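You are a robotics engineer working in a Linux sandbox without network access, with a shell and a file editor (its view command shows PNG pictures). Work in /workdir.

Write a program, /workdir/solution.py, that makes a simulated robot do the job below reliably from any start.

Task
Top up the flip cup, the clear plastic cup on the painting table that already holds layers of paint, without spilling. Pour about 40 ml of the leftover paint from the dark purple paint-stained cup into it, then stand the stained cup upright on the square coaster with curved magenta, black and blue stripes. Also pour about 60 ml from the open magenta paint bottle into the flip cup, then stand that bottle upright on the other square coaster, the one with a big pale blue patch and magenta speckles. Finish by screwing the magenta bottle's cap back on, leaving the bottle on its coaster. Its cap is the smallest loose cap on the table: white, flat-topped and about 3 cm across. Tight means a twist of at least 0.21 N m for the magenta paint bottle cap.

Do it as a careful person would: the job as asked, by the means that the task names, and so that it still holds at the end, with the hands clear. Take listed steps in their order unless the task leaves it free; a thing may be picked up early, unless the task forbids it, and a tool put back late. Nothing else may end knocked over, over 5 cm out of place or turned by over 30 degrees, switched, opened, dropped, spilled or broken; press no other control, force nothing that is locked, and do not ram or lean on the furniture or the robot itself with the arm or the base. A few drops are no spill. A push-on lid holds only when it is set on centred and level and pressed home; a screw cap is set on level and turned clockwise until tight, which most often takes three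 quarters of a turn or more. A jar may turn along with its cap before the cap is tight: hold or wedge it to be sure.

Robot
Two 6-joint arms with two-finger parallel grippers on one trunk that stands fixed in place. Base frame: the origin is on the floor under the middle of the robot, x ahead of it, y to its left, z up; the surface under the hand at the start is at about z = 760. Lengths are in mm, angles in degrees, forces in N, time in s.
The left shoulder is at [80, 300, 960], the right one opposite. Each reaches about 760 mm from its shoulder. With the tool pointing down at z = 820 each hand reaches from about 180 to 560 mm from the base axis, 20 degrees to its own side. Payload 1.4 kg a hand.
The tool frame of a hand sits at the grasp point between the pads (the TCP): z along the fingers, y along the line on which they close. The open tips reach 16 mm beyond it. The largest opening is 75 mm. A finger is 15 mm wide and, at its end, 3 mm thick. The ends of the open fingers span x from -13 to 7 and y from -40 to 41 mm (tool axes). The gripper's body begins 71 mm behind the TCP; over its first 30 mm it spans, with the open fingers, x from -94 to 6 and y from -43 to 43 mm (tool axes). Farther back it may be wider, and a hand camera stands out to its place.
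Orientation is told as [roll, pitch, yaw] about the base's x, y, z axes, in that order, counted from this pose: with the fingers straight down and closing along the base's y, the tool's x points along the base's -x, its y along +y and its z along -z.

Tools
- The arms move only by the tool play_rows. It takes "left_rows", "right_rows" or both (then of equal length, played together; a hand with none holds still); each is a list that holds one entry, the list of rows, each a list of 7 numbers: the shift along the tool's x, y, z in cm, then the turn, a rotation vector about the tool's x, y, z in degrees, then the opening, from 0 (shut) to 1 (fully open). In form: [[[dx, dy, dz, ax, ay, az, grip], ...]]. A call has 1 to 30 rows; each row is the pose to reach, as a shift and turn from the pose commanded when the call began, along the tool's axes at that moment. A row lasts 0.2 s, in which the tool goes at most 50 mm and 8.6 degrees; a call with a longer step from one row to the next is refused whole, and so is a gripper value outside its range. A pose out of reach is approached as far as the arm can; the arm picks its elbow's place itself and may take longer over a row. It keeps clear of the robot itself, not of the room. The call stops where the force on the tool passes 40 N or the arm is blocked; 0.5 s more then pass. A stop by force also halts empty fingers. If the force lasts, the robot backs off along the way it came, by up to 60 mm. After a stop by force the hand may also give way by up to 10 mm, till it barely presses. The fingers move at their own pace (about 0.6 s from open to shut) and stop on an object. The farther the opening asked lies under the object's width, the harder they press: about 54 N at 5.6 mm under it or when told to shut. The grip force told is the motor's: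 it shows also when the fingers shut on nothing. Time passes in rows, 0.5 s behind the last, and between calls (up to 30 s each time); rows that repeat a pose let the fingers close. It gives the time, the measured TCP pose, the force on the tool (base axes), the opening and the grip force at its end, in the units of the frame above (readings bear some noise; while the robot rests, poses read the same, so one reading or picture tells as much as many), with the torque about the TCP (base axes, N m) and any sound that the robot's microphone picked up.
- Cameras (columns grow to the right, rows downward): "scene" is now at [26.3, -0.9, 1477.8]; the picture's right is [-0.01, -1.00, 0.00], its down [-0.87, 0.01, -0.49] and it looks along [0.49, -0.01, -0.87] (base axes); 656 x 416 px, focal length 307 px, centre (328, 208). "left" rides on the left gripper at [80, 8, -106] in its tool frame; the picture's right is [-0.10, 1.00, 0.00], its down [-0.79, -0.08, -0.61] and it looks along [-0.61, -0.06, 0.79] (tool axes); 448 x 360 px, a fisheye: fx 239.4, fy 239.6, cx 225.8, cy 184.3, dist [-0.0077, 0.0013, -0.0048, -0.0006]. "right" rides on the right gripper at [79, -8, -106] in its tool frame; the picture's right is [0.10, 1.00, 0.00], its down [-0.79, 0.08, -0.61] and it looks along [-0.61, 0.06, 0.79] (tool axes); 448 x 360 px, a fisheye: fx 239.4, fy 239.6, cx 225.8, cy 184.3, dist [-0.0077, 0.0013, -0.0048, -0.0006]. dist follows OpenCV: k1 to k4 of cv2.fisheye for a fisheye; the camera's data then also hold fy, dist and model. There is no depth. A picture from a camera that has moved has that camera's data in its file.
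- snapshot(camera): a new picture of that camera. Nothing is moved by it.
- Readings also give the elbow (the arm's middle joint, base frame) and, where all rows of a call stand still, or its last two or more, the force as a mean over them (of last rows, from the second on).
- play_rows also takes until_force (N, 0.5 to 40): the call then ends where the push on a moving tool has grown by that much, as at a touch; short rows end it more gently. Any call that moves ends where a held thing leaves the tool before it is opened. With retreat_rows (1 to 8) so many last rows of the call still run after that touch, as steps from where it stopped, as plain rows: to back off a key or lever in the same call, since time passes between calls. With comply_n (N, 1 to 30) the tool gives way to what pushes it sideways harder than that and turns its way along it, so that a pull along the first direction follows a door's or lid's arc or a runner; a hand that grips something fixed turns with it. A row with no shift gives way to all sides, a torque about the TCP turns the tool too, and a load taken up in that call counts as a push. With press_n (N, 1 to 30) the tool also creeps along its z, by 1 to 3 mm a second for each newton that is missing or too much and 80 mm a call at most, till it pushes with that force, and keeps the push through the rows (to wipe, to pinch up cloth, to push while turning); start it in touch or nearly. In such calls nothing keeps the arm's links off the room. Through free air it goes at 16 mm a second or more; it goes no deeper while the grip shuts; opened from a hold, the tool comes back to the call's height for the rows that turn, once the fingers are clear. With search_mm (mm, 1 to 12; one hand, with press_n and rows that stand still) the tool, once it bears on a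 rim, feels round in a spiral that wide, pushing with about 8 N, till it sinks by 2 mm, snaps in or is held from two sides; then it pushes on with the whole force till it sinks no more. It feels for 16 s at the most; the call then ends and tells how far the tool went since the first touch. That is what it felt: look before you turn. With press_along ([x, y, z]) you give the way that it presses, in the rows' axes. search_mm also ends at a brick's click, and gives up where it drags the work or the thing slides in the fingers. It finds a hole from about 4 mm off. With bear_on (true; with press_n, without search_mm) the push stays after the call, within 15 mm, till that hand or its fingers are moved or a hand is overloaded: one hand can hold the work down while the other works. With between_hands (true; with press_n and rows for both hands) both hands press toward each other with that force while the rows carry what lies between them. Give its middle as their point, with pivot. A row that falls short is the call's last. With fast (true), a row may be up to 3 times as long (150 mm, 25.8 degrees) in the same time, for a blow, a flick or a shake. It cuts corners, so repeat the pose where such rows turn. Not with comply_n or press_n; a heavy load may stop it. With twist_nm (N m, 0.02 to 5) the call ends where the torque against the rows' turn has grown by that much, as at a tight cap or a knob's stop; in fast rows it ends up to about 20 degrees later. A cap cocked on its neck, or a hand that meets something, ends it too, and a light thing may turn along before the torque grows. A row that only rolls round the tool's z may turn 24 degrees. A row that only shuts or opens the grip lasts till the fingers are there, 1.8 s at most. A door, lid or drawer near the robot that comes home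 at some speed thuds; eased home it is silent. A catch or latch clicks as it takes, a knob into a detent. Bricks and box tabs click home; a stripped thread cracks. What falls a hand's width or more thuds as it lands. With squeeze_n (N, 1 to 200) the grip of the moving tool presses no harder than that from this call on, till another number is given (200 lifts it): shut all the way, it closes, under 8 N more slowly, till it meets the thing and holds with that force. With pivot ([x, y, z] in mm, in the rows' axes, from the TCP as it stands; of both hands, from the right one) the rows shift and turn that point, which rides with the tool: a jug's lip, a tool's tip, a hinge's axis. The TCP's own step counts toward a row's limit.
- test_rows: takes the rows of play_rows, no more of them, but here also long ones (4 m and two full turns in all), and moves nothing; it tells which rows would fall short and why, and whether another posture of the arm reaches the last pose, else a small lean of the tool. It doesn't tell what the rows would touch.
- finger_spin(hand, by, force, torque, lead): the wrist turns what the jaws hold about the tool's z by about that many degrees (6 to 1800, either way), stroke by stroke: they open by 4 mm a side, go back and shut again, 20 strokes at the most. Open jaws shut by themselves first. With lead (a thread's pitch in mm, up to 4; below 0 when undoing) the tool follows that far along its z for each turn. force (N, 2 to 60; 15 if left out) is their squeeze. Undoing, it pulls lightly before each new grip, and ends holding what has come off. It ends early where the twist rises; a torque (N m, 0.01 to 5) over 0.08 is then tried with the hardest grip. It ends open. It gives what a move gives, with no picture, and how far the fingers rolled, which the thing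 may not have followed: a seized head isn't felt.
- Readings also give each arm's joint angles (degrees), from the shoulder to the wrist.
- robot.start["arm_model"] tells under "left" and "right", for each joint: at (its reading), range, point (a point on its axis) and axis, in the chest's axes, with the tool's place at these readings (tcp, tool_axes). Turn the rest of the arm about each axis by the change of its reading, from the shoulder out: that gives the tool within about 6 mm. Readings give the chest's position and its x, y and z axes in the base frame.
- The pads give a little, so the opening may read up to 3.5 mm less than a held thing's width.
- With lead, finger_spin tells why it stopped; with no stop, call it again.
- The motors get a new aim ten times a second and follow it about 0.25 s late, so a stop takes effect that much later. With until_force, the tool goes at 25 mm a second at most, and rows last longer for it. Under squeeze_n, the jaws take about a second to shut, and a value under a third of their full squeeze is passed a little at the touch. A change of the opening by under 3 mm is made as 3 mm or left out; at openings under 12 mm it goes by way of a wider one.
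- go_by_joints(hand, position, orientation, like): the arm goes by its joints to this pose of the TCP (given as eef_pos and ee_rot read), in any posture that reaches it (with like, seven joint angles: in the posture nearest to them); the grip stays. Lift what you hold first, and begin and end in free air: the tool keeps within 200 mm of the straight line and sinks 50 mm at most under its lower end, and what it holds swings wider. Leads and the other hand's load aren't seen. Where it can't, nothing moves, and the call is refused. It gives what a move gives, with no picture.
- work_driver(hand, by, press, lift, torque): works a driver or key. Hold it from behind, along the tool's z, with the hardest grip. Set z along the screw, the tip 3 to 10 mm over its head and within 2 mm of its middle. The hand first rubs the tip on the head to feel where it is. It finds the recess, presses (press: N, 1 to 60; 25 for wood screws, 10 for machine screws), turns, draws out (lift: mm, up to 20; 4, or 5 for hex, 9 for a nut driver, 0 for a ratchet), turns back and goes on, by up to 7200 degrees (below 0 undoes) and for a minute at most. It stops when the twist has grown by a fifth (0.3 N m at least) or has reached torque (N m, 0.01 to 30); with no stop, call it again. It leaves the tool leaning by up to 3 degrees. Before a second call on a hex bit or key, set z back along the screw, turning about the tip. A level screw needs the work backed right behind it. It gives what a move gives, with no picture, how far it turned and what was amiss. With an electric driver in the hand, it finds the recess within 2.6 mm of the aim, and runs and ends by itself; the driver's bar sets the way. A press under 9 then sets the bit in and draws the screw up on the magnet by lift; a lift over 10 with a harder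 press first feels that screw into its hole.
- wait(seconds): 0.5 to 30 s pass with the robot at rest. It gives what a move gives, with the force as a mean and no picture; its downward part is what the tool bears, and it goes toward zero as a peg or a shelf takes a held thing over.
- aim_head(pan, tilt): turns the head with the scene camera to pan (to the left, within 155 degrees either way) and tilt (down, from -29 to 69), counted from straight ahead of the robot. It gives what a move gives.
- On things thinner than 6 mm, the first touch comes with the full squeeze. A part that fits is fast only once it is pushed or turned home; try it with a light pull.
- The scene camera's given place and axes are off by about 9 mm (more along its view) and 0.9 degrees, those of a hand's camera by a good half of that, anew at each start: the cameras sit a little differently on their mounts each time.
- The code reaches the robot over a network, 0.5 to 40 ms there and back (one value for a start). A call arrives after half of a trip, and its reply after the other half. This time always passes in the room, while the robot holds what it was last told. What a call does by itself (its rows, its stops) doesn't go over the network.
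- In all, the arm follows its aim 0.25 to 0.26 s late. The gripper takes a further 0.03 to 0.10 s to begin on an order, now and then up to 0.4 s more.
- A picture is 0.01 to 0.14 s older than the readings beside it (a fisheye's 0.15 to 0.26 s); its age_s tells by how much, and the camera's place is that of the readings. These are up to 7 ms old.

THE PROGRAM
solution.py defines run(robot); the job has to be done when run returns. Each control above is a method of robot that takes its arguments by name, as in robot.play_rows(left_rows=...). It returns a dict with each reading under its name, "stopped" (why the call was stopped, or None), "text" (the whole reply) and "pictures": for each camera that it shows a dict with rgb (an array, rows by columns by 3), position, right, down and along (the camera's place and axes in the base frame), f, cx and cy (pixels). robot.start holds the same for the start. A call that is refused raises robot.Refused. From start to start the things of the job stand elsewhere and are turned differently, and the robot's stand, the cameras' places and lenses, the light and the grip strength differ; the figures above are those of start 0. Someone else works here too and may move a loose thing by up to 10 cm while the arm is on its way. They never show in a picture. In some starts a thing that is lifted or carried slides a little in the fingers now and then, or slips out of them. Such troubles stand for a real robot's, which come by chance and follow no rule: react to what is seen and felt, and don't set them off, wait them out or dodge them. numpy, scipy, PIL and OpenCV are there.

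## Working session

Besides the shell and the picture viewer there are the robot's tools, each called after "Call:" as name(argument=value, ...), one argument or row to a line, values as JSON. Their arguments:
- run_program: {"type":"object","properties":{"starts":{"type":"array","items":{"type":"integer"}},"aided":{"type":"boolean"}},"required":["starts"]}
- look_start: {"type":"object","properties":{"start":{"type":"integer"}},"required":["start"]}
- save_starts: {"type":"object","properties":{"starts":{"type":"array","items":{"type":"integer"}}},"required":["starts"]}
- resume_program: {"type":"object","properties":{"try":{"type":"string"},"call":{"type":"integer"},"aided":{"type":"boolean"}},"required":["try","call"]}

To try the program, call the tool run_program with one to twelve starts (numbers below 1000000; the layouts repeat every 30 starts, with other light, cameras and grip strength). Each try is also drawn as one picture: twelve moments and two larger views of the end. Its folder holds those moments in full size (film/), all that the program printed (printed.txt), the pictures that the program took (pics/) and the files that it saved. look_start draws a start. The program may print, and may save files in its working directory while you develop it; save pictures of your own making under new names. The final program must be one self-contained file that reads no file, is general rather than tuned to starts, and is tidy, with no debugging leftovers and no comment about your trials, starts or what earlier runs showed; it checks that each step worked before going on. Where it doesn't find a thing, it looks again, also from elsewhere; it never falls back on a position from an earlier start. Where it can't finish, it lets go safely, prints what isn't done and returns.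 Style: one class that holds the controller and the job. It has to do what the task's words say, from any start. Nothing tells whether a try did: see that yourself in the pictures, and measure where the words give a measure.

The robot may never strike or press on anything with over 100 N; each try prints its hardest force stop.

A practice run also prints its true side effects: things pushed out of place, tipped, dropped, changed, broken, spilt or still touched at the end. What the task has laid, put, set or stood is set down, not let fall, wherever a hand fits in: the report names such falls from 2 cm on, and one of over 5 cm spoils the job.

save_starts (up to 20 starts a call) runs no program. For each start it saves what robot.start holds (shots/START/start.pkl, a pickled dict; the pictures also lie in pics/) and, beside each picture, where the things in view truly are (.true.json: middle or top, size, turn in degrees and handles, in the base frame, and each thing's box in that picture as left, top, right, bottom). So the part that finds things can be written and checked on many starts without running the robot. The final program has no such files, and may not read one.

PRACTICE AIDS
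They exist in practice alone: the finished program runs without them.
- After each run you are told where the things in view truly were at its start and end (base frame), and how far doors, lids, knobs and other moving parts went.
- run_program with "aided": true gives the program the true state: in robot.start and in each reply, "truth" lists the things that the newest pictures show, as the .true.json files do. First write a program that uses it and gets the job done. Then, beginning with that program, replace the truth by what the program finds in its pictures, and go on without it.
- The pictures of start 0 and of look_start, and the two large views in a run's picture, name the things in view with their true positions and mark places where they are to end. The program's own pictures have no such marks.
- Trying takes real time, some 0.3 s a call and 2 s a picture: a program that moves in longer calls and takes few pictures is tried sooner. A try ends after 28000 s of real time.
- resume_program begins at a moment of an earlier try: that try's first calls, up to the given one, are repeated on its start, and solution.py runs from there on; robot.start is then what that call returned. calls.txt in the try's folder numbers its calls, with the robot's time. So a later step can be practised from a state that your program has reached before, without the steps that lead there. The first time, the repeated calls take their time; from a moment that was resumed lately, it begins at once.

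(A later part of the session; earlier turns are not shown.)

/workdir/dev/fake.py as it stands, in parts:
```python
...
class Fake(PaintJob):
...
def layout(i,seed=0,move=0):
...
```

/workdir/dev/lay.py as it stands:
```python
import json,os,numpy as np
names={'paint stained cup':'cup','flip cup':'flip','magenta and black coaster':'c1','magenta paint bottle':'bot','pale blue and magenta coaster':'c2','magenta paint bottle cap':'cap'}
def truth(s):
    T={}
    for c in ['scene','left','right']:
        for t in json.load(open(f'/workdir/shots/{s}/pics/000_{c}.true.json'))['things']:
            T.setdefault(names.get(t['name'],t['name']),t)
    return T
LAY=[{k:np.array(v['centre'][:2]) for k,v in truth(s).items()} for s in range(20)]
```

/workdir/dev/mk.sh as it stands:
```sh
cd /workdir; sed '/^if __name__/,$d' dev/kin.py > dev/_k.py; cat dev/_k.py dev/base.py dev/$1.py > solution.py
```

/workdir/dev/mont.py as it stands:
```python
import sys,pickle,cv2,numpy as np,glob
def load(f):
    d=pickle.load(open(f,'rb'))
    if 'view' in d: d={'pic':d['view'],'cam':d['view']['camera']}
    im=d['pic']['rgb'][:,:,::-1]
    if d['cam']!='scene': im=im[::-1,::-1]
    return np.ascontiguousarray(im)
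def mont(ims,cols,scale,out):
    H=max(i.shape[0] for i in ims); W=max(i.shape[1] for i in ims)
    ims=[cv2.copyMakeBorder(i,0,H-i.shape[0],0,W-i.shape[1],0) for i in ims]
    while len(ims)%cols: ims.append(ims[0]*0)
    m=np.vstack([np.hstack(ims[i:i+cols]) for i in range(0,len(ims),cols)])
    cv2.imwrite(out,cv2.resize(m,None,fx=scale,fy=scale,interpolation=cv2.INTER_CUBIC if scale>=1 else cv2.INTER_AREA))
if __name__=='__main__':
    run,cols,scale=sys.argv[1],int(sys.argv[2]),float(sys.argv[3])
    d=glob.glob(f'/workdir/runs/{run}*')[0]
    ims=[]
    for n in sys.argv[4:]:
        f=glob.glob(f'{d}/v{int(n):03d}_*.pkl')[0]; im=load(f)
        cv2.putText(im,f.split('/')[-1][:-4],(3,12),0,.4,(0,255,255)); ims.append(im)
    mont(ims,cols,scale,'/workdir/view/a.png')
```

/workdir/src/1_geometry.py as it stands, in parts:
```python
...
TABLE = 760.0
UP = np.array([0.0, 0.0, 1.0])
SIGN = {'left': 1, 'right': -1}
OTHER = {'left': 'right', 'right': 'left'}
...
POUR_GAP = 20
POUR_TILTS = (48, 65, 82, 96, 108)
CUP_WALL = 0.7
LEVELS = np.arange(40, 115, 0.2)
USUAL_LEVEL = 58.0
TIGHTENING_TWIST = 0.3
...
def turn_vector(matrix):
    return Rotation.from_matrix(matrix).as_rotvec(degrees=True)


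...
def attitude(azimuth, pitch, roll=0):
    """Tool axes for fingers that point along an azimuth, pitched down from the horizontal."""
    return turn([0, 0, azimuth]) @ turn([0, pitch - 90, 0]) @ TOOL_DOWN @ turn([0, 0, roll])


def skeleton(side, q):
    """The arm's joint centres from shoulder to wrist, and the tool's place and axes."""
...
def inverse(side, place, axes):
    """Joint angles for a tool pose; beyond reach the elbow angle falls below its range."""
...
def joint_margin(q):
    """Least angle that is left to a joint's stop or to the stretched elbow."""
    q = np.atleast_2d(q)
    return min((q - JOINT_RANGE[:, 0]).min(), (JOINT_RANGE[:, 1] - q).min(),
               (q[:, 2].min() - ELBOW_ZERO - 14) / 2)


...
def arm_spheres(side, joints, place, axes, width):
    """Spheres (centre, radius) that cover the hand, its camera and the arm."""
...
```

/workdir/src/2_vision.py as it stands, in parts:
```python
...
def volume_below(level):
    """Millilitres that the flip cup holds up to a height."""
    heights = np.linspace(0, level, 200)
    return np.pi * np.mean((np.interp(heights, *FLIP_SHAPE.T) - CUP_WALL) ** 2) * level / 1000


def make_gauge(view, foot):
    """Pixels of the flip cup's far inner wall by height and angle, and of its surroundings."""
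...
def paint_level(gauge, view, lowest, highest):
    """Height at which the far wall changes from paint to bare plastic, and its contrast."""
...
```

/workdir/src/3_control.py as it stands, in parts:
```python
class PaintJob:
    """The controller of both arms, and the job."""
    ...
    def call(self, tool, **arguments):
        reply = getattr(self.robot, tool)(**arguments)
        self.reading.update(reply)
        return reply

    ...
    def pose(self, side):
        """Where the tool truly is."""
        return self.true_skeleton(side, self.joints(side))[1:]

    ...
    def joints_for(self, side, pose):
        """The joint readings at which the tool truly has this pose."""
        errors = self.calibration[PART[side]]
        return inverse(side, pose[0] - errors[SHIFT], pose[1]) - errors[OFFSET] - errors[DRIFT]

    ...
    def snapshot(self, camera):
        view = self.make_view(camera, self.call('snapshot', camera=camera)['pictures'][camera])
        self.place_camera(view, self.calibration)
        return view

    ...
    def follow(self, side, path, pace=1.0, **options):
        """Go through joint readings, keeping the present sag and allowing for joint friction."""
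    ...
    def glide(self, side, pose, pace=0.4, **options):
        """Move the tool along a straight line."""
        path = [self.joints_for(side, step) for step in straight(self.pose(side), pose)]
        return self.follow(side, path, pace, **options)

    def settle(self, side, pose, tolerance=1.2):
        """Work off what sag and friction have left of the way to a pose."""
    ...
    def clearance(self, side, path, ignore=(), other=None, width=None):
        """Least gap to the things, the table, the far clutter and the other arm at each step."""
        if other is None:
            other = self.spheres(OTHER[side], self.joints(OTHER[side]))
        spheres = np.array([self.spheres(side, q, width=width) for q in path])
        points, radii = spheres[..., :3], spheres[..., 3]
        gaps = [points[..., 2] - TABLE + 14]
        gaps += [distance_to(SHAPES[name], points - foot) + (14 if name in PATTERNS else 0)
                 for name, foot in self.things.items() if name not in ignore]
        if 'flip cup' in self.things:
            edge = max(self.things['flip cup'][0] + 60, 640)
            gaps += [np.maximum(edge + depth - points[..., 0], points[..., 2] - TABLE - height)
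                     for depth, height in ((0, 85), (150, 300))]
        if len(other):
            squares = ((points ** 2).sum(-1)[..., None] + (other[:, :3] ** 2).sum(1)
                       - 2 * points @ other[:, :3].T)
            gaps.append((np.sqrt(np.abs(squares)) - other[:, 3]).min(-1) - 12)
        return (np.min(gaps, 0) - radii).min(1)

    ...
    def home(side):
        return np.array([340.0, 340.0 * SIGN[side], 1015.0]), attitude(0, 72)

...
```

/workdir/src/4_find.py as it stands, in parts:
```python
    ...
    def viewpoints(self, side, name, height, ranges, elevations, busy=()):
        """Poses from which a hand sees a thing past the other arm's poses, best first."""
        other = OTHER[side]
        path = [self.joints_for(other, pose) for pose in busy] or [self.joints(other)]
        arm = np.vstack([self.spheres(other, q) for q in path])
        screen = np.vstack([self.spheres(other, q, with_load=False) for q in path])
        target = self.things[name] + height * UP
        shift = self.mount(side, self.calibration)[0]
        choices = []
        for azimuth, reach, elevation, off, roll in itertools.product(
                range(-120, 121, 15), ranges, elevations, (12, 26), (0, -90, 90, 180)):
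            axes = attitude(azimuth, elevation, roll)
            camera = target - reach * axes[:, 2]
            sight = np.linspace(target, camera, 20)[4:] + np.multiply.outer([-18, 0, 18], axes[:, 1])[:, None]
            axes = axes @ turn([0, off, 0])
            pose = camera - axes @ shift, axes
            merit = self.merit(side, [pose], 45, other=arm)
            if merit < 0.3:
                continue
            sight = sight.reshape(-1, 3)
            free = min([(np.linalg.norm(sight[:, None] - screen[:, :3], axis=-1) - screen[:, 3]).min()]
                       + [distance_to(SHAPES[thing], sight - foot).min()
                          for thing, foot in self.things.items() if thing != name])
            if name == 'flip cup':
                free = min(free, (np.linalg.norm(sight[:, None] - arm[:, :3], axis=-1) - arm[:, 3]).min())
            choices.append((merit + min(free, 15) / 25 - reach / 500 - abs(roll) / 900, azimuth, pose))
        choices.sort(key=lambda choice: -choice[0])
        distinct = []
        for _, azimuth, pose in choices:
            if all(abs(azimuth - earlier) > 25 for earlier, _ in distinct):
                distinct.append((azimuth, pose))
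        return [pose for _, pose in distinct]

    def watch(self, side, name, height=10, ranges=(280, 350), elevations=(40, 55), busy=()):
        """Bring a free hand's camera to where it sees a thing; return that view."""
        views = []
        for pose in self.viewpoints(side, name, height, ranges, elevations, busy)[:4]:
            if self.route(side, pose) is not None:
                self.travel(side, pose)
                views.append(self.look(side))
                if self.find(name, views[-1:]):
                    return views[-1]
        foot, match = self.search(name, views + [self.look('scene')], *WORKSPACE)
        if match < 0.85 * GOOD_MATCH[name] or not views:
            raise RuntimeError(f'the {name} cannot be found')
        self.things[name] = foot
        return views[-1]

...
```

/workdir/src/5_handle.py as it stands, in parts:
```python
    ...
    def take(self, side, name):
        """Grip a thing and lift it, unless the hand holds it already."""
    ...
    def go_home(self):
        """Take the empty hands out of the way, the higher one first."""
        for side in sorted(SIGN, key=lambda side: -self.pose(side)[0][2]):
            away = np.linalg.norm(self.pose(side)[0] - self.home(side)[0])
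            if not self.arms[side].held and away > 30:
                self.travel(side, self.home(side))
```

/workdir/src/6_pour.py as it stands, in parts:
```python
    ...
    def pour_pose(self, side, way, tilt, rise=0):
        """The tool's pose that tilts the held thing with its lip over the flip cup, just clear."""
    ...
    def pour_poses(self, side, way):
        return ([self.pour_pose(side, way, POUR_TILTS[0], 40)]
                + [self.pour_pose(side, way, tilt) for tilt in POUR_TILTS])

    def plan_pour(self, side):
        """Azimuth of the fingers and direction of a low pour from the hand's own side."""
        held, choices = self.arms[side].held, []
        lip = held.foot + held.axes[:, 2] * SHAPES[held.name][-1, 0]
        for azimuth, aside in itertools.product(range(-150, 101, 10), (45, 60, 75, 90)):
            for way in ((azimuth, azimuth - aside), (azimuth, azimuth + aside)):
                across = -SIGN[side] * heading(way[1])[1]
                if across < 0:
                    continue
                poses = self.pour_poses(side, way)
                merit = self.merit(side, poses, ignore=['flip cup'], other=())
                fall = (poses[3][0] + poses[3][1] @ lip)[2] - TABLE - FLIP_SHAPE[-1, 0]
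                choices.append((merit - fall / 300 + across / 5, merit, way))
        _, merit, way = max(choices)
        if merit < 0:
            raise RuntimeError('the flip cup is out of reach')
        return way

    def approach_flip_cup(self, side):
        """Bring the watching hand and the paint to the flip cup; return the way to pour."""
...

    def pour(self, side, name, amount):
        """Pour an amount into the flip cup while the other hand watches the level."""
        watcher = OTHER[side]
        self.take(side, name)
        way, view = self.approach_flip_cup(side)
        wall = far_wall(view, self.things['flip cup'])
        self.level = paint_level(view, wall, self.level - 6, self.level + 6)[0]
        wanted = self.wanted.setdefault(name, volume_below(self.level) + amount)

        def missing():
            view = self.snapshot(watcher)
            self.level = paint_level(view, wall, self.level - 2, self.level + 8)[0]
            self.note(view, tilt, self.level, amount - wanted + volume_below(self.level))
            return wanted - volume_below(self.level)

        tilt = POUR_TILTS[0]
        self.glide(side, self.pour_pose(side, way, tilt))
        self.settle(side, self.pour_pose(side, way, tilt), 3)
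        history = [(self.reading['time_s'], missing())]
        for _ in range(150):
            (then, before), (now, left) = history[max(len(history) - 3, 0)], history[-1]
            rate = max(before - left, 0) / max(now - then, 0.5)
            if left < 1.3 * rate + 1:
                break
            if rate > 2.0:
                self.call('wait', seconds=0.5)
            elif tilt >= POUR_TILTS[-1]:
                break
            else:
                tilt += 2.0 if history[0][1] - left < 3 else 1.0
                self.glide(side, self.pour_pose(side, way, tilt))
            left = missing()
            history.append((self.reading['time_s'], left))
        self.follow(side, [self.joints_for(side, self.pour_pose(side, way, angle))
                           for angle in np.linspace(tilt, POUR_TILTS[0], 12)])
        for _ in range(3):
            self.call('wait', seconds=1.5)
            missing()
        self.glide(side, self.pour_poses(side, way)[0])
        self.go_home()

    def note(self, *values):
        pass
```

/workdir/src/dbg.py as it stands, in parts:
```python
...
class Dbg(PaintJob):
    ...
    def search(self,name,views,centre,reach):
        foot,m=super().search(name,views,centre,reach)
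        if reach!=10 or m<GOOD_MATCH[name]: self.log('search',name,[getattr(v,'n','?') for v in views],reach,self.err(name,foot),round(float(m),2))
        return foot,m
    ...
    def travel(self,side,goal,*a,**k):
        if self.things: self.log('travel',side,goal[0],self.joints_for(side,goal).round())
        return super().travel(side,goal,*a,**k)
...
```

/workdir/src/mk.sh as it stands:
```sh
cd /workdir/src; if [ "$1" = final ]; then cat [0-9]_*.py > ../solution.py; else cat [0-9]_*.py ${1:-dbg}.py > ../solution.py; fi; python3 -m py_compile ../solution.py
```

```bash
cd /workdir/dev && cat > t29.py <<'E'
from fake import *
j=Fake(*layout(7)); j.take('left','cup')
for x in (450,520,590,650):
  row=[]
  for y in (-210,-160,-110,-60,120,220):
    j.things['flip cup']=np.array([x,y,760.])
    W=[(az,az+t) for az in range(-130,-20,5) for t in (-105,-90,-75,-60,-45)]
    M=np.array([[joint_margin(j.joints_for('left',j.pour_pose('left',w,t,40*(t<61)))) for t in (48,60,82,100,108)] for w in W])
    k=M[:,1:4].min(1).argmax()
    row.append(f'{M.min(1).max():4.0f}/{M[:,1:4].min(1).max():3.0f}/{M.max(0)[1:4].min():3.0f}/{M.max(0).min():3.0f} {W[k]}')
  print(x,row)
E
python3 t29.py
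```

```text
450 ['   9/ 16/ 16/  9 (-95, -170)', '  15/ 20/ 20/ 15 (-100, -175)', '  20/ 25/ 25/ 20 (-100, -160)', '  25/ 29/ 29/ 25 (-100, -160)', '  34/ 38/ 38/ 35 (-90, -150)', '  34/ 38/ 42/ 39 (-85, -130)']
520 ['   1/  9/  9/  1 (-80, -155)', '   7/ 15/ 15/  7 (-85, -160)', '  13/ 18/ 18/ 13 (-90, -165)', '  17/ 22/ 22/ 17 (-90, -165)', '  28/ 32/ 32/ 28 (-85, -145)', '  31/ 35/ 35/ 31 (-75, -135)']
590 [' -10/ -2/ -2/-10 (-55, -145)', '  -4/  5/  5/ -4 (-70, -145)', '   4/ 11/ 11/  4 (-75, -150)', '   9/ 15/ 15/  9 (-75, -150)', '  20/ 25/ 25/ 20 (-75, -150)', '  24/ 29/ 29/ 24 (-65, -125)']
650 [' -17/-13/-13/-17 (-35, -125)', ' -12/ -7/ -7/-12 (-40, -130)', '  -7/  2/  2/ -7 (-55, -130)', '  -1/  7/  7/ -1 (-60, -135)', '  13/ 18/ 18/ 13 (-65, -140)', '  15/ 21/ 21/ 15 (-55, -115)']
```

```bash
cd /workdir/src && python3 - <<'E'
s=open('1_geometry.py').read()
s=s.replace("POUR_TILTS = (48, 65, 82, 96, 108)","POUR_TILTS = {'cup': (60, 72, 84, 94, 104), 'bottle': (55, 70, 84, 96, 108)}")
s=s.replace("USUAL_LEVEL = 58.0","USUAL_LEVEL, SKIN_HEIGHT = 58.0, 1.2")
open('1_geometry.py','w').write(s)
s=open('3_control.py').read()
s=s.replace('''        """Least gap to the things, the table, the far clutter and the other arm at each step."""''','''        """Least gap to the things, table, far clutter, trunk and other arm at each step."""''')
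s=s.replace("""        gaps = [points[..., 2] - TABLE + 14]
""","""        x, y, z = np.moveaxis(points, -1, 0)
        gaps = [z - TABLE + 14, np.maximum(x - 60, np.abs(y) - 100),
                np.maximum(x - 140, z - 940) + np.where(radii > 45, 100, 0)]
""")
s=s.replace("""            gaps += [np.maximum(edge + depth - points[..., 0], points[..., 2] - TABLE - height)""","""            gaps += [np.maximum(edge + depth - x, z - TABLE - height)""")
open('3_control.py','w').write(s)
s=open('4_find.py').read()
s=s.replace("""            choices.append((merit + min(free, 15) / 25 - reach / 500 - abs(roll) / 900, azimuth, pose))""","""            effort = np.abs(self.joints_for(side, pose) - rest).sum() / 1200 + reach / 500
            choices.append((merit + min(free, 15) / 25 - effort, azimuth, pose))""")
s=s.replace("""        choices = []
        for azimuth, reach""","""        rest = self.joints_for(side, self.home(side))
        choices = []
        for azimuth, reach""")
s=s.replace("ranges=(280, 350), elevations=(40, 55)","ranges=(280, 350, 440), elevations=(40, 55)")
open('4_find.py','w').write(s)
s=open('6_pour.py').read()
s=s.replace("""        return ([self.pour_pose(side, way, POUR_TILTS[0], 40)]
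                + [self.pour_pose(side, way, tilt) for tilt in POUR_TILTS])""","""        tilts = POUR_TILTS[self.arms[side].held.name]
        return [self.pour_pose(side, way, tilts[0], 40)] + [self.pour_pose(side, way, t) for t in tilts]""")
s=s.replace("range(-150, 101, 10), (45, 60, 75, 90)","range(-130, 91, 5), (45, 60, 75, 90)")
a=s.index("    def pour(self"); b=s.index("    def note(")
s=s[:a]+'''    def pour(self, side, name, amount):
        """Pour an amount into the flip cup while the other hand watches the level."""
        watcher, tilts = OTHER[side], POUR_TILTS[name]
        self.take(side, name)
        way, view = self.approach_flip_cup(side)
        gauge = make_gauge(view, self.things['flip cup'])
        self.level = paint_level(gauge, view, self.level - 6, self.level + 6)[0]
        base = self.level - (0 if self.wanted else SKIN_HEIGHT)
        wanted = self.wanted.setdefault(name, volume_below(base) + amount)

        def missing():
            view = self.snapshot(watcher)
            self.level, contrast = paint_level(gauge, view, self.level - 4, self.level + 9)
            self.note(view, tilt, self.level, amount - wanted + volume_below(self.level), 10 * contrast)
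            return wanted - volume_below(self.level)

        tilt = tilts[0]
        self.glide(side, self.pour_pose(side, way, tilt))
        self.settle(side, self.pour_pose(side, way, tilt), 3)
        history = [(self.reading['time_s'], missing())]
        for _ in range(150):
            (then, before), (now, left) = history[max(len(history) - 3, 0)], history[-1]
            rate = max(before - left, 0) / max(now - then, 0.5)
            if left < 1.3 * rate + 1:
                break
            if rate > 2.0:
                self.call('wait', seconds=0.5)
            elif tilt >= tilts[-1]:
                break
            else:
                tilt += 2.0 if history[0][1] - left < 3 else 1.0
                self.glide(side, self.pour_pose(side, way, tilt))
            left = missing()
            history.append((self.reading['time_s'], left))
        self.follow(side, [self.joints_for(side, self.pour_pose(side, way, angle))
                           for angle in np.linspace(tilt, tilts[0], 12)])
        for _ in range(3):
            self.call('wait', seconds=1.5)
            missing()
        self.glide(side, self.pour_poses(side, way)[0])
        self.go_home()

'''+s[b:]
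open('6_pour.py','w').write(s)
E
sh mk.sh; cd ../dev && export OMP_NUM_THREADS=1 OPENBLAS_NUM_THREADS=1; python3 fake.py '[(i,1,1) for i in range(20)]+[(i,2,1) for i in range(20)]+[(7,)]' | grep -i 'fail\|limit\|noview\|gap(-\|gap([0-9],\|/-\|/0.[0-3]' | cut -c1-330
```

```text
(2, 1, 1) gap(-4, 'cap left') cup -79/0.7 | way(-80, -155)/0.9 cam360,-150 | down -87 | bottle 43/0.9 | way(45, 90)/1.0 cam310,90 | down 67 | cap 18/0.8 | bottle -111/-0.9 | stroke 104,24/1.1 8s
(6, 1, 1) gap(-2, 'p2 right') cup -87/0.7 | way(-80, -140)/0.8 cam310,-135 | down -79 | bottle 19/0.6 | way(40, 85)/1.0 cam310,90 | down 43 | cap 18/0.8 | bottle -55/0.9 | stroke 80,0/1.2 7s
(8, 1, 1) gap(-2, 'p2 right') cup -79/0.7 | way(-80, -170)/1.0 cam310,-150 | down -87 | bottle 19/0.6 | way(45, 90)/1.0 cam310,90 | down -21 | cap 82/0.7 | bottle -47/0.9 | stroke 88,8/1.1 5s
(9, 1, 1) gap(-2, 'p2 right') cup -79/0.7 | way(-70, -130)/0.9 cam310,-105 | down -79 | bottle 19/0.6 | way(25, 85)/1.0 cam360,105 | down 19 | cap 90/0.7 | bottle -39/0.9 | stroke 80,0/1.1 4s
(12, 1, 1) gap(-15, 'p2 right') cup -71/0.7 | way(-70, -160)/1.0 cam270,-105 | down -79 | bottle 19/0.6 | way(25, 85)/1.0 cam360,105 | down 43 | cap 18/0.8 | bottle -39/0.9 | stroke 72,-8/1.1 4s
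(14, 1, 1) gap(-6, 'cap left') cup -95/0.7 | way(-80, -125)/1.0 cam310,-120 | down -103 | bottle 27/1.0 | way(45, 90)/1.0 cam270,90 | down 67 | cap 26/0.7 | bottle -23/-5.6 | stroke 104,24/1.1 6s
(16, 1, 1) gap(-7, 'cap left') cup -95/0.7 | way(-60, -105)/1.0 cam360,-165 | down -79 | bottle 35/1.0 | way(20, 95)/1.0 cam270,105 | down 67 | cap 26/0.8 | bottle -103/-7.0 | stroke 104,24/1.1 5s
(19, 1, 1) gap(24, 'p1 left') cup -63/0.7 | way(-75, -120)/0.9 cam360,-105 | down -87 | bottle 19/1.0 | way(45, 90)/1.0 cam270,90 | down 75 | cap 26/0.8 | FAIL cap the bottle is out of reach L['steady_bottle1325'] 6s
(2, 2, 1) gap(-4, 'cap left') cup -79/0.7 | way(-75, -135)/0.8 cam310,-105 | down -87 | bottle 43/1.0 | way(40, 85)/1.0 cam310,90 | down 75 | cap 18/0.8 | bottle -111/-0.9 | stroke 104,24/1.1 6s
(4, 2, 1) gap(-2, 'p2 right') cup -79/0.7 | way(-70, -115)/1.0 cam270,-90 | down -79 | bottle 19/0.6 | way(35, 95)/1.0 cam270,105 | down 43 | cap 18/0.8 | bottle 9/0.7 | stroke 80,8/1.1 4s
(6, 2, 1) gap(-2, 'p2 right') cup -87/0.7 | way(-75, -135)/0.8 cam310,-105 | down -87 | bottle 19/0.6 | way(40, 85)/1.0 cam310,90 | down 43 | cap 26/0.8 | bottle -31/0.7 | stroke 80,0/1.1 7s
(8, 2, 1) gap(-2, 'p2 right') cup -79/0.7 | way(-80, -140)/0.9 cam310,-105 | down -95 | bottle 19/0.6 | way(45, 90)/1.0 cam310,90 | down -21 | cap 82/0.7 | bottle -47/0.9 | stroke 88,8/1.2 6s
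(9, 2, 1) gap(-2, 'p2 right') cup -87/0.7 | way(-75, -135)/0.8 cam360,-105 | down -87 | bottle 19/0.6 | way(25, 85)/1.0 cam360,135 | down 19 | cap 90/0.7 | bottle -23/0.9 | stroke 64,-16/1.1 6s
(12, 2, 1) gap(-2, 'p2 right') cup -71/0.7 | way(-70, -130)/0.9 cam360,-120 | down -79 | bottle 19/0.6 | way(10, 85)/1.0 cam360,105 | down -13 | cap 66/0.7 | bottle -39/0.9 | stroke 80,0/1.1 4s
(14, 2, 1) gap(-6, 'cap left') cup -87/0.7 | way(-80, -125)/1.0 cam310,-120 | down -103 | bottle 27/1.0 | way(45, 90)/1.0 cam270,90 | down 67 | cap 26/0.7 | bottle -23/-5.7 | stroke 96,16/1.1 6s
(16, 2, 1) gap(-5, 'cap left') cup -79/0.7 | way(-80, -125)/1.0 cam360,-90 | down -79 | bottle 35/1.0 | way(50, 95)/1.0 cam270,90 | down 67 | cap 18/0.8 | bottle -55/-5.4 | stroke 80,0/1.2 | FAIL cap the left hand has no clear way L[] 9s
(18, 2, 1) gap(8, 'cap left') cup -87/0.7 | way(-80, -125)/1.0 cam310,-120 | down -87 | bottle 3/1.0 | way(45, 90)/1.0 cam270,90 | down 75 | cap 18/0.8 | bottle -95/0.5 | stroke 104,24/1.1 6s
(19, 2, 1) gap(24, 'p1 left') cup -79/0.7 | way(-80, -125)/0.9 cam360,-105 | down -87 | bottle 27/1.0 | way(45, 90)/1.0 cam270,90 | down 75 | cap 18/0.8 | FAIL cap the bottle is out of reach L['steady_bottle1325'] 6s
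```

```bash
cd /workdir/src && cat > dbg_body.py <<'E'

import pickle,re
def run(robot):
    j=PaintJob(robot); out=[]
    for side in SIGN:
        p,a=j.pose(side); j.glide(side,(p+100*UP,a),1.); j.travel(side,j.home(side))
    side='left'; P,A=j.arms[side].aim
    for az,pitch,roll,z in [(0,20,0,835),(-30,20,0,835),(-60,20,0,835),(-90,20,0,835),(0,12,0,872),(-30,12,0,872),(-60,12,0,872),(-90,42,180,802),(-70,42,180,802),(-50,42,180,802),(-20,65,0,781),(-70,65,0,781),(-20,65,0,950),(-70,65,0,950),(-80,40,90,870),(-80,30,90,1000),(20,20,0,835)]:
      for y in (-60,100):
        R=attitude(az,pitch,roll); poses=[(np.array([x,y,z*1.]),R) for x in range(460,165,-10)]
        rows=[np.r_[A.T@(p-P)/10,turn_vector(A.T@a),1].tolist() for p,a in poses]
        try: t=robot.test_rows(left_rows=[rows])['text']
        except robot.Refused as e: t='REF '+str(e)
        out.append((az,pitch,roll,z,y,t))
    pickle.dump(out,open('body.pkl','wb'))
E
sh mk.sh dbg_body
```

```text
(no output)
```

Call:
run_program(
  starts=[0],
  aided=true,
)

```text
start 0: the program ran to its end; ended at 7 s after 38 calls; force stops 0; side effects: none; picture: runs/018_start0/film.png
truly, at the start (base frame, mm): paint stained cup middle [477.0, 259.0, 822.0], turned 174.0 degrees; flip cup middle [590.0, -34.0, 822.0], turned -175.0 degrees; magenta and black coaster middle [327.0, 208.0, 763.0], turned 76.0 degrees; magenta paint bottle middle [579.0, -152.0, 845.0], turned 139.0 degrees; pale blue and magenta coaster middle [441.0, -2.0, 763.0], turned -65.0 degrees; magenta paint bottle cap middle [420.0, -110.0, 768.0], turned -90.0 degrees; toothpick middle [677.0, 255.0, 761.0], turned -66.0 degrees; purple coated stir stick middle [700.0, -350.0, 761.0], turned -4.0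 degrees; clean stir stick middle [696.0, -380.0, 761.0], turned -1.0 degrees; clean stir stick middle [692.0, -410.0, 761.0], turned 2.0 degrees; plastic riser middle [718.0, 476.0, 791.0], turned -90.0 degrees; orange stained stir stick middle [668.0, 56.0, 761.0], turned -85.0 degrees; plastic riser middle [739.0, 44.0, 791.0], turned -90.0 degrees
truly, at the end (base frame, mm): paint stained cup middle [477.0, 259.0, 822.0], turned 174.0 degrees; flip cup middle [590.0, -34.0, 822.0], turned -175.0 degrees; magenta and black coaster middle [327.0, 208.0, 763.0], turned 76.0 degrees; magenta paint bottle middle [579.0, -152.0, 845.0], turned 139.0 degrees; pale blue and magenta coaster middle [441.0, -2.0, 763.0], turned -65.0 degrees; magenta paint bottle cap middle [420.0, -110.0, 768.0], turned -90.0 degrees; clean stir stick middle [696.0, -380.0, 761.0], turned -1.0 degrees; clean stir stick middle [692.0, -410.0, 761.0], turned 2.0 degrees; purple coated stir stick middle [700.0, -350.0, 761.0], turned -4.0 degrees
```

```bash
cd /workdir && python3 -c "
import pickle
for o in pickle.load(open('runs/018_start0/body.pkl','rb'))[:5]: print(o[:5],o[5][:600])"
```

```text
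(0, 20, 0, 835, -60) left hand would fall short: row 16, 17, 18, 19, 20, 21, 22, 23, 24, 25, 26, 27, 28, 29, 30 (row 16: the arm would meet the robot's body; short by 11.0 mm and 0.0 degrees; no clear posture reaches the last pose from here)
(0, 20, 0, 835, 100) left hand would fall short: row 16, 17, 18, 19, 20, 21, 22, 23, 24, 25, 26, 27, 28, 29, 30 (row 16: the arm would meet the robot's body; short by 11.0 mm and 0.0 degrees; no clear posture reaches the last pose from here)
(-30, 20, 0, 835, -60) left hand would fall short: row 18, 19, 20, 21, 22, 23, 24, 25, 26, 27, 28, 29, 30 (row 18: the arm would meet the robot's body; short by 11.0 mm and 0.0 degrees; no clear posture reaches the last pose from here)
(-30, 20, 0, 835, 100) left hand would fall short: row 18, 19, 20, 21, 22, 23, 24, 25, 26, 27, 28, 29, 30 (row 18: joint 3 at its end (1 is at the shoulder); short by 11.0 mm and 0.0 degrees; no clear posture reaches the last pose from here)
(-60, 20, 0, 835, -60) left hand would fall short: row 23, 24, 25, 26, 27, 28, 29, 30 (row 23: the arm would meet the robot's body; short by 9.0 mm and 0.0 degrees; no clear posture reaches the last pose from here)
```

```bash
cd /workdir/dev && cat > t30.py <<'E'
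from sv import *
import re
for az,pitch,roll,z,y,t in pickle.load(open('../runs/018_start0/body.pkl','rb')):
    m=re.search(r'\(row (\d+): ([^;]*)',t)
    k=int(m.group(1))-1 if m else 30
    x=460-10*(k-1); q=inverse('left',np.array([x,y,z*1.]),attitude(az,pitch,roll)); J,p,a=skeleton('left',q); S=arm_spheres('left',J,p,a,75)
    S=S[S[:,3]<45]; out=[]
    for top in (900,950,1000,2000):
        L=S[S[:,2]-S[:,3]<top]; 
        if len(L): i=(L[:,0]-L[:,3]).argmin(); out.append(f'{L[i,0]-L[i,3]:.0f}(y{L[i,1]:.0f},z{L[i,2]:.0f})')
    print(az,pitch,roll,z,y,'last ok x',x,m.group(2)[-14:] if m else 'none',*out,q.round())
E
python3 t30.py
```

```text
0 20 0 835 -60 last ok x 320 e robot's body 141(y-60,z933) 122(y-14,z989) 113(y12,z1021) 70(y143,z1180) [ 72.  34. 119. -14. 153.  46.]
0 20 0 835 100 last ok x 320 e robot's body 141(y100,z933) 106(y152,z976) 99(y164,z1016) 64(y223,z1215) [ 59.  15. 159. -49. 144.  30.]
-30 20 0 835 -60 last ok x 300 e robot's body 140(y11,z933) 110(y73,z964) 97(y105,z1041) 71(y169,z1194) [ 68.  27. 142. -55. 125.  15.]
-30 20 0 835 100 last ok x 300  the shoulder) 140(y171,z933) 89(y222,z960) 88(y223,z1002) 85(y227,z1212) [ 48.  17. 175. -81. 107.   6.]
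-60 20 0 835 -60 last ok x 250 e robot's body 141(y62,z933) 106(y125,z959) 96(y145,z1039) 75(y186,z1201) [ 63.  24. 154. -68.  93.   1.]
-60 20 0 835 100 last ok x 280  the shoulder) 171(y222,z933) 107(y254,z963) 106(y255,z1005) 98(y259,z1215) [ 27.  15. 176. -78.  60. -12.]
-90 20 0 835 -60 last ok x 230 e robot's body 169(y-21,z856) 147(y134,z964) 138(y145,z1004) 95(y201,z1202) [ 52.  24. 151. -59.  55. -15.]
-90 20 0 835 100 last ok x 230 e robot's body 168(y139,z856) 141(y257,z988) 127(y262,z1028) 55(y287,z1223) [ 19.   4. 168. -34.  27. -45.]
0 12 0 872 -60 last ok x 320 e robot's body 178(y-52,z816) 118(y-60,z952) 100(y23,z1026) 62(y152,z1187) [ 74.  31. 123. -27. 160.  35.]
0 12 0 872 100 last ok x 320 e robot's body 178(y108,z816) 93(y159,z980) 86(y172,z1020) 53(y233,z1218) [ 62.  12. 162. -60. 150.  21.]
-30 12 0 872 -60 last ok x 300 e robot's body 178(y7,z816) 100(y84,z969) 94(y99,z1008) 64(y179,z1200) [ 69.  25. 145. -65. 128.  10.]
-30 12 0 872 100 last ok x 320  the shoulder) 198(y167,z816) 93(y227,z965) 90(y230,z1007) 77(y243,z1217) [ 44.  14. 175. -86. 104.   3.]
-60 12 0 872 -60 last ok x 240 e robot's body 158(y-3,z900) 91(y139,z965) 87(y149,z1006) 63(y200,z1208) [ 66.  20. 158. -76.  95.   1.]
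-60 12 0 872 100 last ok x 300  the shoulder) 218(y157,z900) 115(y260,z969) 110(y262,z1011) 84(y273,z1219) [ 22.  11. 175. -81.  53.  -9.]
-90 42 180 802 -60 last ok x 470  the shoulder) 409(y-23,z827) 370(y122,z974) 313(y151,z1030) 228(y194,z1112) [ 27.  55.  90.   9.  48. 127.]
-90 42 180 802 100 last ok x 230 e robot's body 168(y137,z827) 168(y259,z952) 158(y261,z1035) 139(y267,z1202) [ 15.  24. 163. -23.  44. 112.]
-70 42 180 802 -60 last ok x 470  the shoulder) 334(y109,z937) 312(y122,z970) 269(y149,z1037) 203(y188,z1137) [ 31.  48. 108. -17.  62. 152.]
-70 42 180 802 100 last ok x 470  the shoulder) 362(y247,z913) 319(y253,z981) 297(y256,z1017) 209(y270,z1159) [  9.  41. 121. -10.  49. 130.]
-50 42 180 802 -60 last ok x 470  the shoulder) 287(y91,z931) 269(y104,z967) 234(y131,z1038) 182(y172,z1145) [ 38.  45. 117. -29.  81. 172.]
-50 42 180 802 100 last ok x 470  the shoulder) 282(y230,z935) 267(y234,z975) 252(y238,z1014) 192(y254,z1170) [ 15.  37. 135. -34.  65. 155.]
-20 65 0 781 -60 last ok x 300 e robot's body 171(y-12,z843) 171(y-12,z843) 171(y-12,z843) 111(y146,z1170) [ 59.  37. 103.  20. 105.  36.]
-20 65 0 781 100 last ok x 300 e robot's body 171(y148,z843) 171(y148,z843) 171(y148,z843) 88(y237,z1213) [ 42.  16. 138.   2.  99.  20.]
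-70 65 0 781 -60 last ok x 240 e robot's body 177(y-64,z823) 177(y-64,z823) 173(y-4,z1018) 88(y162,z1187) [ 63.  31. 115.   9.  87.  -6.]
-70 65 0 781 100 last ok x 240 e robot's body 177(y96,z823) 177(y96,z823) 167(y149,z1019) 61(y256,z1221) [ 45.   9. 148.   0.  80. -23.]
-20 65 0 950 -60 last ok x 170 none 154(y-98,z945) 41(y-12,z1012) 38(y213,z1215) [ 77.  15.  94.  57. 111.  54.]
-20 65 0 950 100 last ok x 170 none 154(y62,z945) 41(y148,z1012) -9(y362,z1209) [ 67. -19. 128.  54. 108.  44.]
-70 65 0 950 -60 last ok x 170 none 128(y-79,z945) 107(y-64,z992) 37(y238,z1220) [ 73.  10. 102.  44.  91.   3.]
-70 65 0 950 100 last ok x 170 none 128(y81,z945) 107(y96,z992) -24(y373,z1202) [ 60. -23. 131.  48.  86.  -9.]
-80 40 90 870 -60 last ok x 470  the shoulder) 362(y9,z904) 362(y9,z904) 324(y85,z1033) 155(y204,z1179) [  35.   34.  105.    1.   57. -123.]
-80 40 90 870 100 last ok x 470  the shoulder) 362(y169,z904) 362(y169,z904) 351(y222,z1010) 140(y271,z1202) [  13.   24.  119.   12.   45. -146.]
-80 30 90 1000 -60 last ok x 170 none 72(y-5,z991) 5(y370,z1208) [ 80. -20. 144.  -4.  90. -90.]
-80 30 90 1000 100 last ok x 470  the shoulder) 372(y155,z991) 85(y287,z1220) [  11.   10.  110.   28.   36. -143.]
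20 20 0 835 -60 last ok x 320 e robot's body 149(y-108,z933) 140(y-113,z938) 137(y-83,z1028) 83(y91,z1133) [ 73.  49.  85.  53. 160.  98.]
20 20 0 835 100 last ok x 320 e robot's body 149(y52,z933) 140(y47,z938) 123(y95,z1037) 68(y203,z1209) [ 63.  20. 139.   3. 159.  70.]
```

```bash
cd /workdir/src && python3 - <<'E'
s=open('3_control.py').read()
s=s.replace("""np.maximum(x - 60, np.abs(y) - 100),
                np.maximum(x - 140, z - 940) + np.where(radii > 45, 100, 0)]""","""np.maximum(x - 30, np.abs(y) - 100),
                np.hypot((x - 165).clip(0), (z - 905).clip(0)) + np.where(radii > 45, 100, 0)]""")
open('3_control.py','w').write(s)
E
sh mk.sh; cd ../dev && export OMP_NUM_THREADS=1 OPENBLAS_NUM_THREADS=1; python3 fake.py '[(i,1,1) for i in range(20)]+[(i,2,1) for i in range(20)]+[(7,)]' | grep -i 'fail\|limit\|noview\|gap(-[0-9][0-9]\|gap(-[4-9]\|gap([0-9],\|/-\|/0.[0-3]' | cut -c1-330
```

```text
(2, 1, 1) gap(-4, 'cap left') cup -79/0.7 | way(-80, -155)/0.9 cam360,-150 | down -87 | bottle 43/0.9 | way(45, 90)/1.0 cam310,90 | down 67 | cap 18/0.8 | bottle -111/-0.9 | stroke 104,24/1.1 7s
(12, 1, 1) gap(-15, 'p2 right') cup -71/0.7 | way(-70, -160)/1.0 cam270,-105 | down -79 | bottle 19/0.6 | way(25, 85)/1.0 cam360,105 | down 19 | cap 18/0.8 | bottle -7/0.8 | stroke 72,-8/1.1 4s
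(14, 1, 1) gap(0, 'cap left') cup -95/0.7 | way(-80, -125)/1.0 cam310,-120 | down -103 | bottle 27/1.0 | way(45, 90)/1.0 cam270,90 | down 67 | cap 26/0.7 | bottle -23/0.4 | stroke 104,24/1.1 6s
(16, 1, 1) gap(-7, 'cap left') cup -95/0.7 | way(-60, -105)/1.0 cam360,-165 | down -79 | bottle 35/1.0 | way(20, 95)/1.0 cam270,105 | down 67 | cap 26/0.8 | bottle -103/-7.0 | stroke 104,24/1.1 5s
(19, 1, 1) gap(3, 'cap left') cup -63/0.7 | way(-75, -120)/0.9 cam360,-105 | down -87 | bottle 19/1.0 | way(45, 90)/1.0 cam270,90 | down 75 | cap 26/0.8 | bottle -39/0.4 | stroke 96,16/1.2 5s
(2, 2, 1) gap(-4, 'cap left') cup -79/0.7 | way(-75, -135)/0.8 cam310,-105 | down -87 | bottle 43/1.0 | way(40, 85)/1.0 cam310,90 | down 75 | cap 18/0.8 | bottle -111/-0.9 | stroke 104,24/1.1 6s
(14, 2, 1) gap(0, 'cap left') cup -87/0.7 | way(-80, -125)/1.0 cam310,-120 | down -103 | bottle 27/1.0 | way(45, 90)/1.0 cam270,90 | down 67 | cap 26/0.7 | bottle -23/0.4 | stroke 96,16/1.1 6s
(16, 2, 1) gap(-5, 'cap left') cup -79/0.7 | way(-80, -125)/1.0 cam360,-90 | down -79 | bottle 35/1.0 | way(50, 95)/1.0 cam270,90 | down 67 | cap 18/0.8 | bottle -55/-5.4 | stroke 80,0/1.2 | FAIL cap the left hand has no clear way L[] 7s
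(19, 2, 1) gap(3, 'cap left') cup -79/0.7 | way(-80, -125)/0.9 cam360,-105 | down -87 | bottle 27/1.0 | way(45, 90)/1.0 cam270,90 | down 75 | cap 18/0.8 | bottle -39/0.4 | stroke 96,16/1.2 7s
```

Call:
run_program(
  starts=[0,1,2,3],
  aided=true,
)

```text
start 0: the program ran to its end; ended at 655 s after 428 calls; force stops 0; side effects: none; picture: runs/019_start0/film.png
truly, at the start (base frame, mm): paint stained cup middle [477.0, 259.0, 822.0], turned 174.0 degrees; flip cup middle [590.0, -34.0, 822.0], turned -175.0 degrees; magenta and black coaster middle [327.0, 208.0, 763.0], turned 76.0 degrees; magenta paint bottle middle [579.0, -152.0, 845.0], turned 139.0 degrees; pale blue and magenta coaster middle [441.0, -2.0, 763.0], turned -65.0 degrees; magenta paint bottle cap middle [420.0, -110.0, 768.0], turned -90.0 degrees; toothpick middle [677.0, 255.0, 761.0], turned -66.0 degrees; purple coated stir stick middle [700.0, -350.0, 761.0], turned -4.0 degrees; clean stir stick middle [696.0, -380.0, 761.0], turned -1.0 degrees; clean stir stick middle [692.0, -410.0, 761.0], turned 2.0 degrees; plastic riser middle [718.0, 476.0, 791.0], turned -90.0 degrees; orange stained stir stick middle [668.0, 56.0, 761.0], turned -85.0 degrees; plastic riser middle [739.0, 44.0, 791.0], turned -90.0 degrees
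truly, at the end (base frame, mm): paint stained cup middle [329.0, 201.0, 829.0], turned 175.0 degrees; flip cup middle [590.0, -34.0, 822.0], turned -175.0 degrees; magenta and black coaster middle [327.0, 208.0, 763.0], turned 76.0 degrees; magenta paint bottle middle [434.0, -13.0, 852.0], turned 111.0 degrees; pale blue and magenta coaster middle [442.0, 0.0, 763.0], turned -65.0 degrees; magenta paint bottle cap middle [434.0, -13.0, 932.0], turned 50.0 degrees; toothpick middle [677.0, 255.0, 761.0], turned -66.0 degrees; clean stir stick middle [696.0, -380.0, 761.0], turned -1.0 degrees; clean stir stick middle [692.0, -410.0, 761.0], turned 2.0 degrees; purple coated stir stick middle [700.0, -350.0, 761.0], turned -4.0 degrees
The job is done.

start 1: the program ran to its end; ended at 544 s after 381 calls; force stops 0; side effects: magenta bottle/cap is still touched; picture: runs/019_start1/film.png
truly, at the start (base frame, mm): paint stained cup middle [497.0, 160.0, 822.0], turned 176.0 degrees; flip cup middle [594.0, -3.0, 822.0], turned -175.0 degrees; magenta and black coaster middle [322.0, 189.0, 763.0], turned 86.0 degrees; magenta paint bottle middle [533.0, -242.0, 845.0], turned -151.0 degrees; pale blue and magenta coaster middle [420.0, -17.0, 763.0], turned -48.0 degrees; magenta paint bottle cap middle [420.0, -160.0, 768.0], turned -90.0 degrees; toothpick middle [677.0, 205.0, 761.0], turned -66.0 degrees; purple coated stir stick middle [700.0, -400.0, 761.0], turned -4.0 degrees; clean stir stick middle [696.0, -430.0, 761.0], turned -1.0 degrees; clean stir stick middle [692.0, -460.0, 761.0], turned 2.0 degrees; plastic riser middle [718.0, 426.0, 791.0], turned -90.0 degrees; orange stained stir stick middle [668.0, 6.0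, 761.0], turned -85.0 degrees
truly, at the end (base frame, mm): paint stained cup middle [320.0, 193.0, 829.0], turned 178.0 degrees; flip cup middle [594.0, -3.0, 822.0], turned -175.0 degrees; magenta and black coaster middle [323.0, 188.0, 763.0], turned 86.0 degrees; magenta paint bottle middle [426.0, -7.0, 852.0], turned -158.0 degrees; pale blue and magenta coaster middle [421.0, -16.0, 763.0], turned -48.0 degrees; magenta paint bottle cap middle [422.0, -23.0, 948.0], turned -9.0 degrees; orange stained stir stick middle [668.0, 6.0, 761.0], turned -85.0 degrees; plastic riser middle [739.0, -6.0, 791.0], turned -90.0 degrees; toothpick middle [677.0, 205.0, 761.0], turned -66.0 degrees
truly, parts that move: kitchen scale tare button slides from 0 (shut) to 2 (open) mm: -0 at the start, -0 to -0 on the way, -0 at the end
Trouble in screwing the cap on: the cap does not go onto the neck
Trouble in screwing the cap on: the left hand has no clear way
Trouble in screwing the cap on: the left hand has no clear way
Not done: screwing the cap on

start 2: the program ran to its end; ended at 950 s after 593 calls; force stops 2, the hardest at 40 N; side effects: magenta bottle is still touched; picture: runs/019_start2/film.png
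truly, at the start (base frame, mm): paint stained cup middle [469.0, 148.0, 822.0], turned 106.0 degrees; flip cup middle [529.0, -70.0, 822.0], turned 17.0 degrees; magenta and black coaster middle [315.0, 115.0, 763.0], turned 86.0 degrees; magenta paint bottle middle [440.0, -270.0, 845.0], turned 177.0 degrees; pale blue and magenta coaster middle [369.0, -34.0, 763.0], turned -51.0 degrees; magenta paint bottle cap middle [370.0, -210.0, 768.0], turned -90.0 degrees; plastic riser middle [668.0, 376.0, 791.0], turned -90.0 degrees; purple coated stir stick middle [650.0, -450.0, 761.0], turned -4.0 degrees; clean stir stick middle [646.0, -480.0, 761.0], turned -1.0 degrees; clean stir stick middle [642.0, -510.0, 761.0], turned 2.0 degrees; orange stained stir stick middle [618.0, -44.0, 761.0], turned -85.0 degrees
truly, at the end (base frame, mm): paint stained cup middle [292.0, 88.0, 829.0], turned 62.0 degrees; flip cup middle [529.0, -70.0, 822.0], turned 17.0 degrees; magenta and black coaster middle [315.0, 115.0, 763.0], turned 86.0 degrees; magenta paint bottle middle [389.0, 33.0, 847.0], turned -141.0 degrees; pale blue and magenta coaster middle [361.0, -57.0, 763.0], turned -42.0 degrees; magenta paint bottle cap middle [353.0, -17.0, 783.0], turned 9.0 degrees; orange stained stir stick middle [618.0, -44.0, 761.0], turned -85.0 degrees; toothpick middle [627.0, 155.0, 761.0], turned -66.0 degrees; plastic riser middle [689.0, -56.0, 791.0], turned -90.0 degrees; plastic riser middle [668.0, 376.0, 791.0], turned -90.0 degrees
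Trouble in screwing the cap on: the cap does not go onto the neck
Trouble in screwing the cap on: the cap does not go onto the neck
Trouble in screwing the cap on: the cap slipped out of the fingers
Not done: screwing the cap on

start 3: the program ran to its end; ended at 1084 s after 622 calls; force stops 0; side effects: magenta bottle is still touched; picture: runs/019_start3/film.png
truly, at the start (base frame, mm): paint stained cup middle [469.0, 228.0, 822.0], turned -179.0 degrees; flip cup middle [538.0, -46.0, 822.0], turned 44.0 degrees; magenta and black coaster middle [318.0, 225.0, 763.0], turned 106.0 degrees; magenta paint bottle middle [441.0, -169.0, 845.0], turned 167.0 degrees; pale blue and magenta coaster middle [357.0, -48.0, 763.0], turned 175.0 degrees; magenta paint bottle cap middle [370.0, -160.0, 768.0], turned -90.0 degrees; toothpick middle [627.0, 205.0, 761.0], turned -66.0 degrees; purple coated stir stick middle [650.0, -400.0, 761.0], turned -4.0 degrees; clean stir stick middle [646.0, -430.0, 761.0], turned -1.0 degrees; plastic riser middle [668.0, 426.0, 791.0], turned -90.0 degrees; clean stir stick middle [642.0, -460.0, 761.0], turned 2.0 degrees; orange stained stir stick middle [618.0, 6.0, 761.0], turned -85.0 degrees; plastic riser middle [689.0, -6.0, 791.0], turned -90.0 degrees
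truly, at the end (base frame, mm): paint stained cup middle [319.0, 225.0, 829.0], turned -180.0 degrees; flip cup middle [542.0, -43.0, 822.0], turned 45.0 degrees; magenta and black coaster middle [318.0, 225.0, 763.0], turned 106.0 degrees; magenta paint bottle middle [433.0, 15.0, 849.0], turned -81.0 degrees; pale blue and magenta coaster middle [324.0, -51.0, 763.0], turned 178.0 degrees; magenta paint bottle cap middle [336.0, -33.0, 782.0], turned -65.0 degrees; orange stained stir stick middle [618.0, 6.0, 761.0], turned -85.0 degrees; plastic riser middle [689.0, -6.0, 791.0], turned -90.0 degrees; toothpick middle [627.0, 205.0, 761.0], turned -66.0 degrees; purple paint bottle middle [833.0, -154.0, 872.0], turned -90.0 degrees
Trouble in screwing the cap on: the cap does not go onto the neck
Trouble in screwing the cap on: the cap does not go onto the neck
Trouble in screwing the cap on: the cap slipped out of the fingers
Not done: screwing the cap on
```

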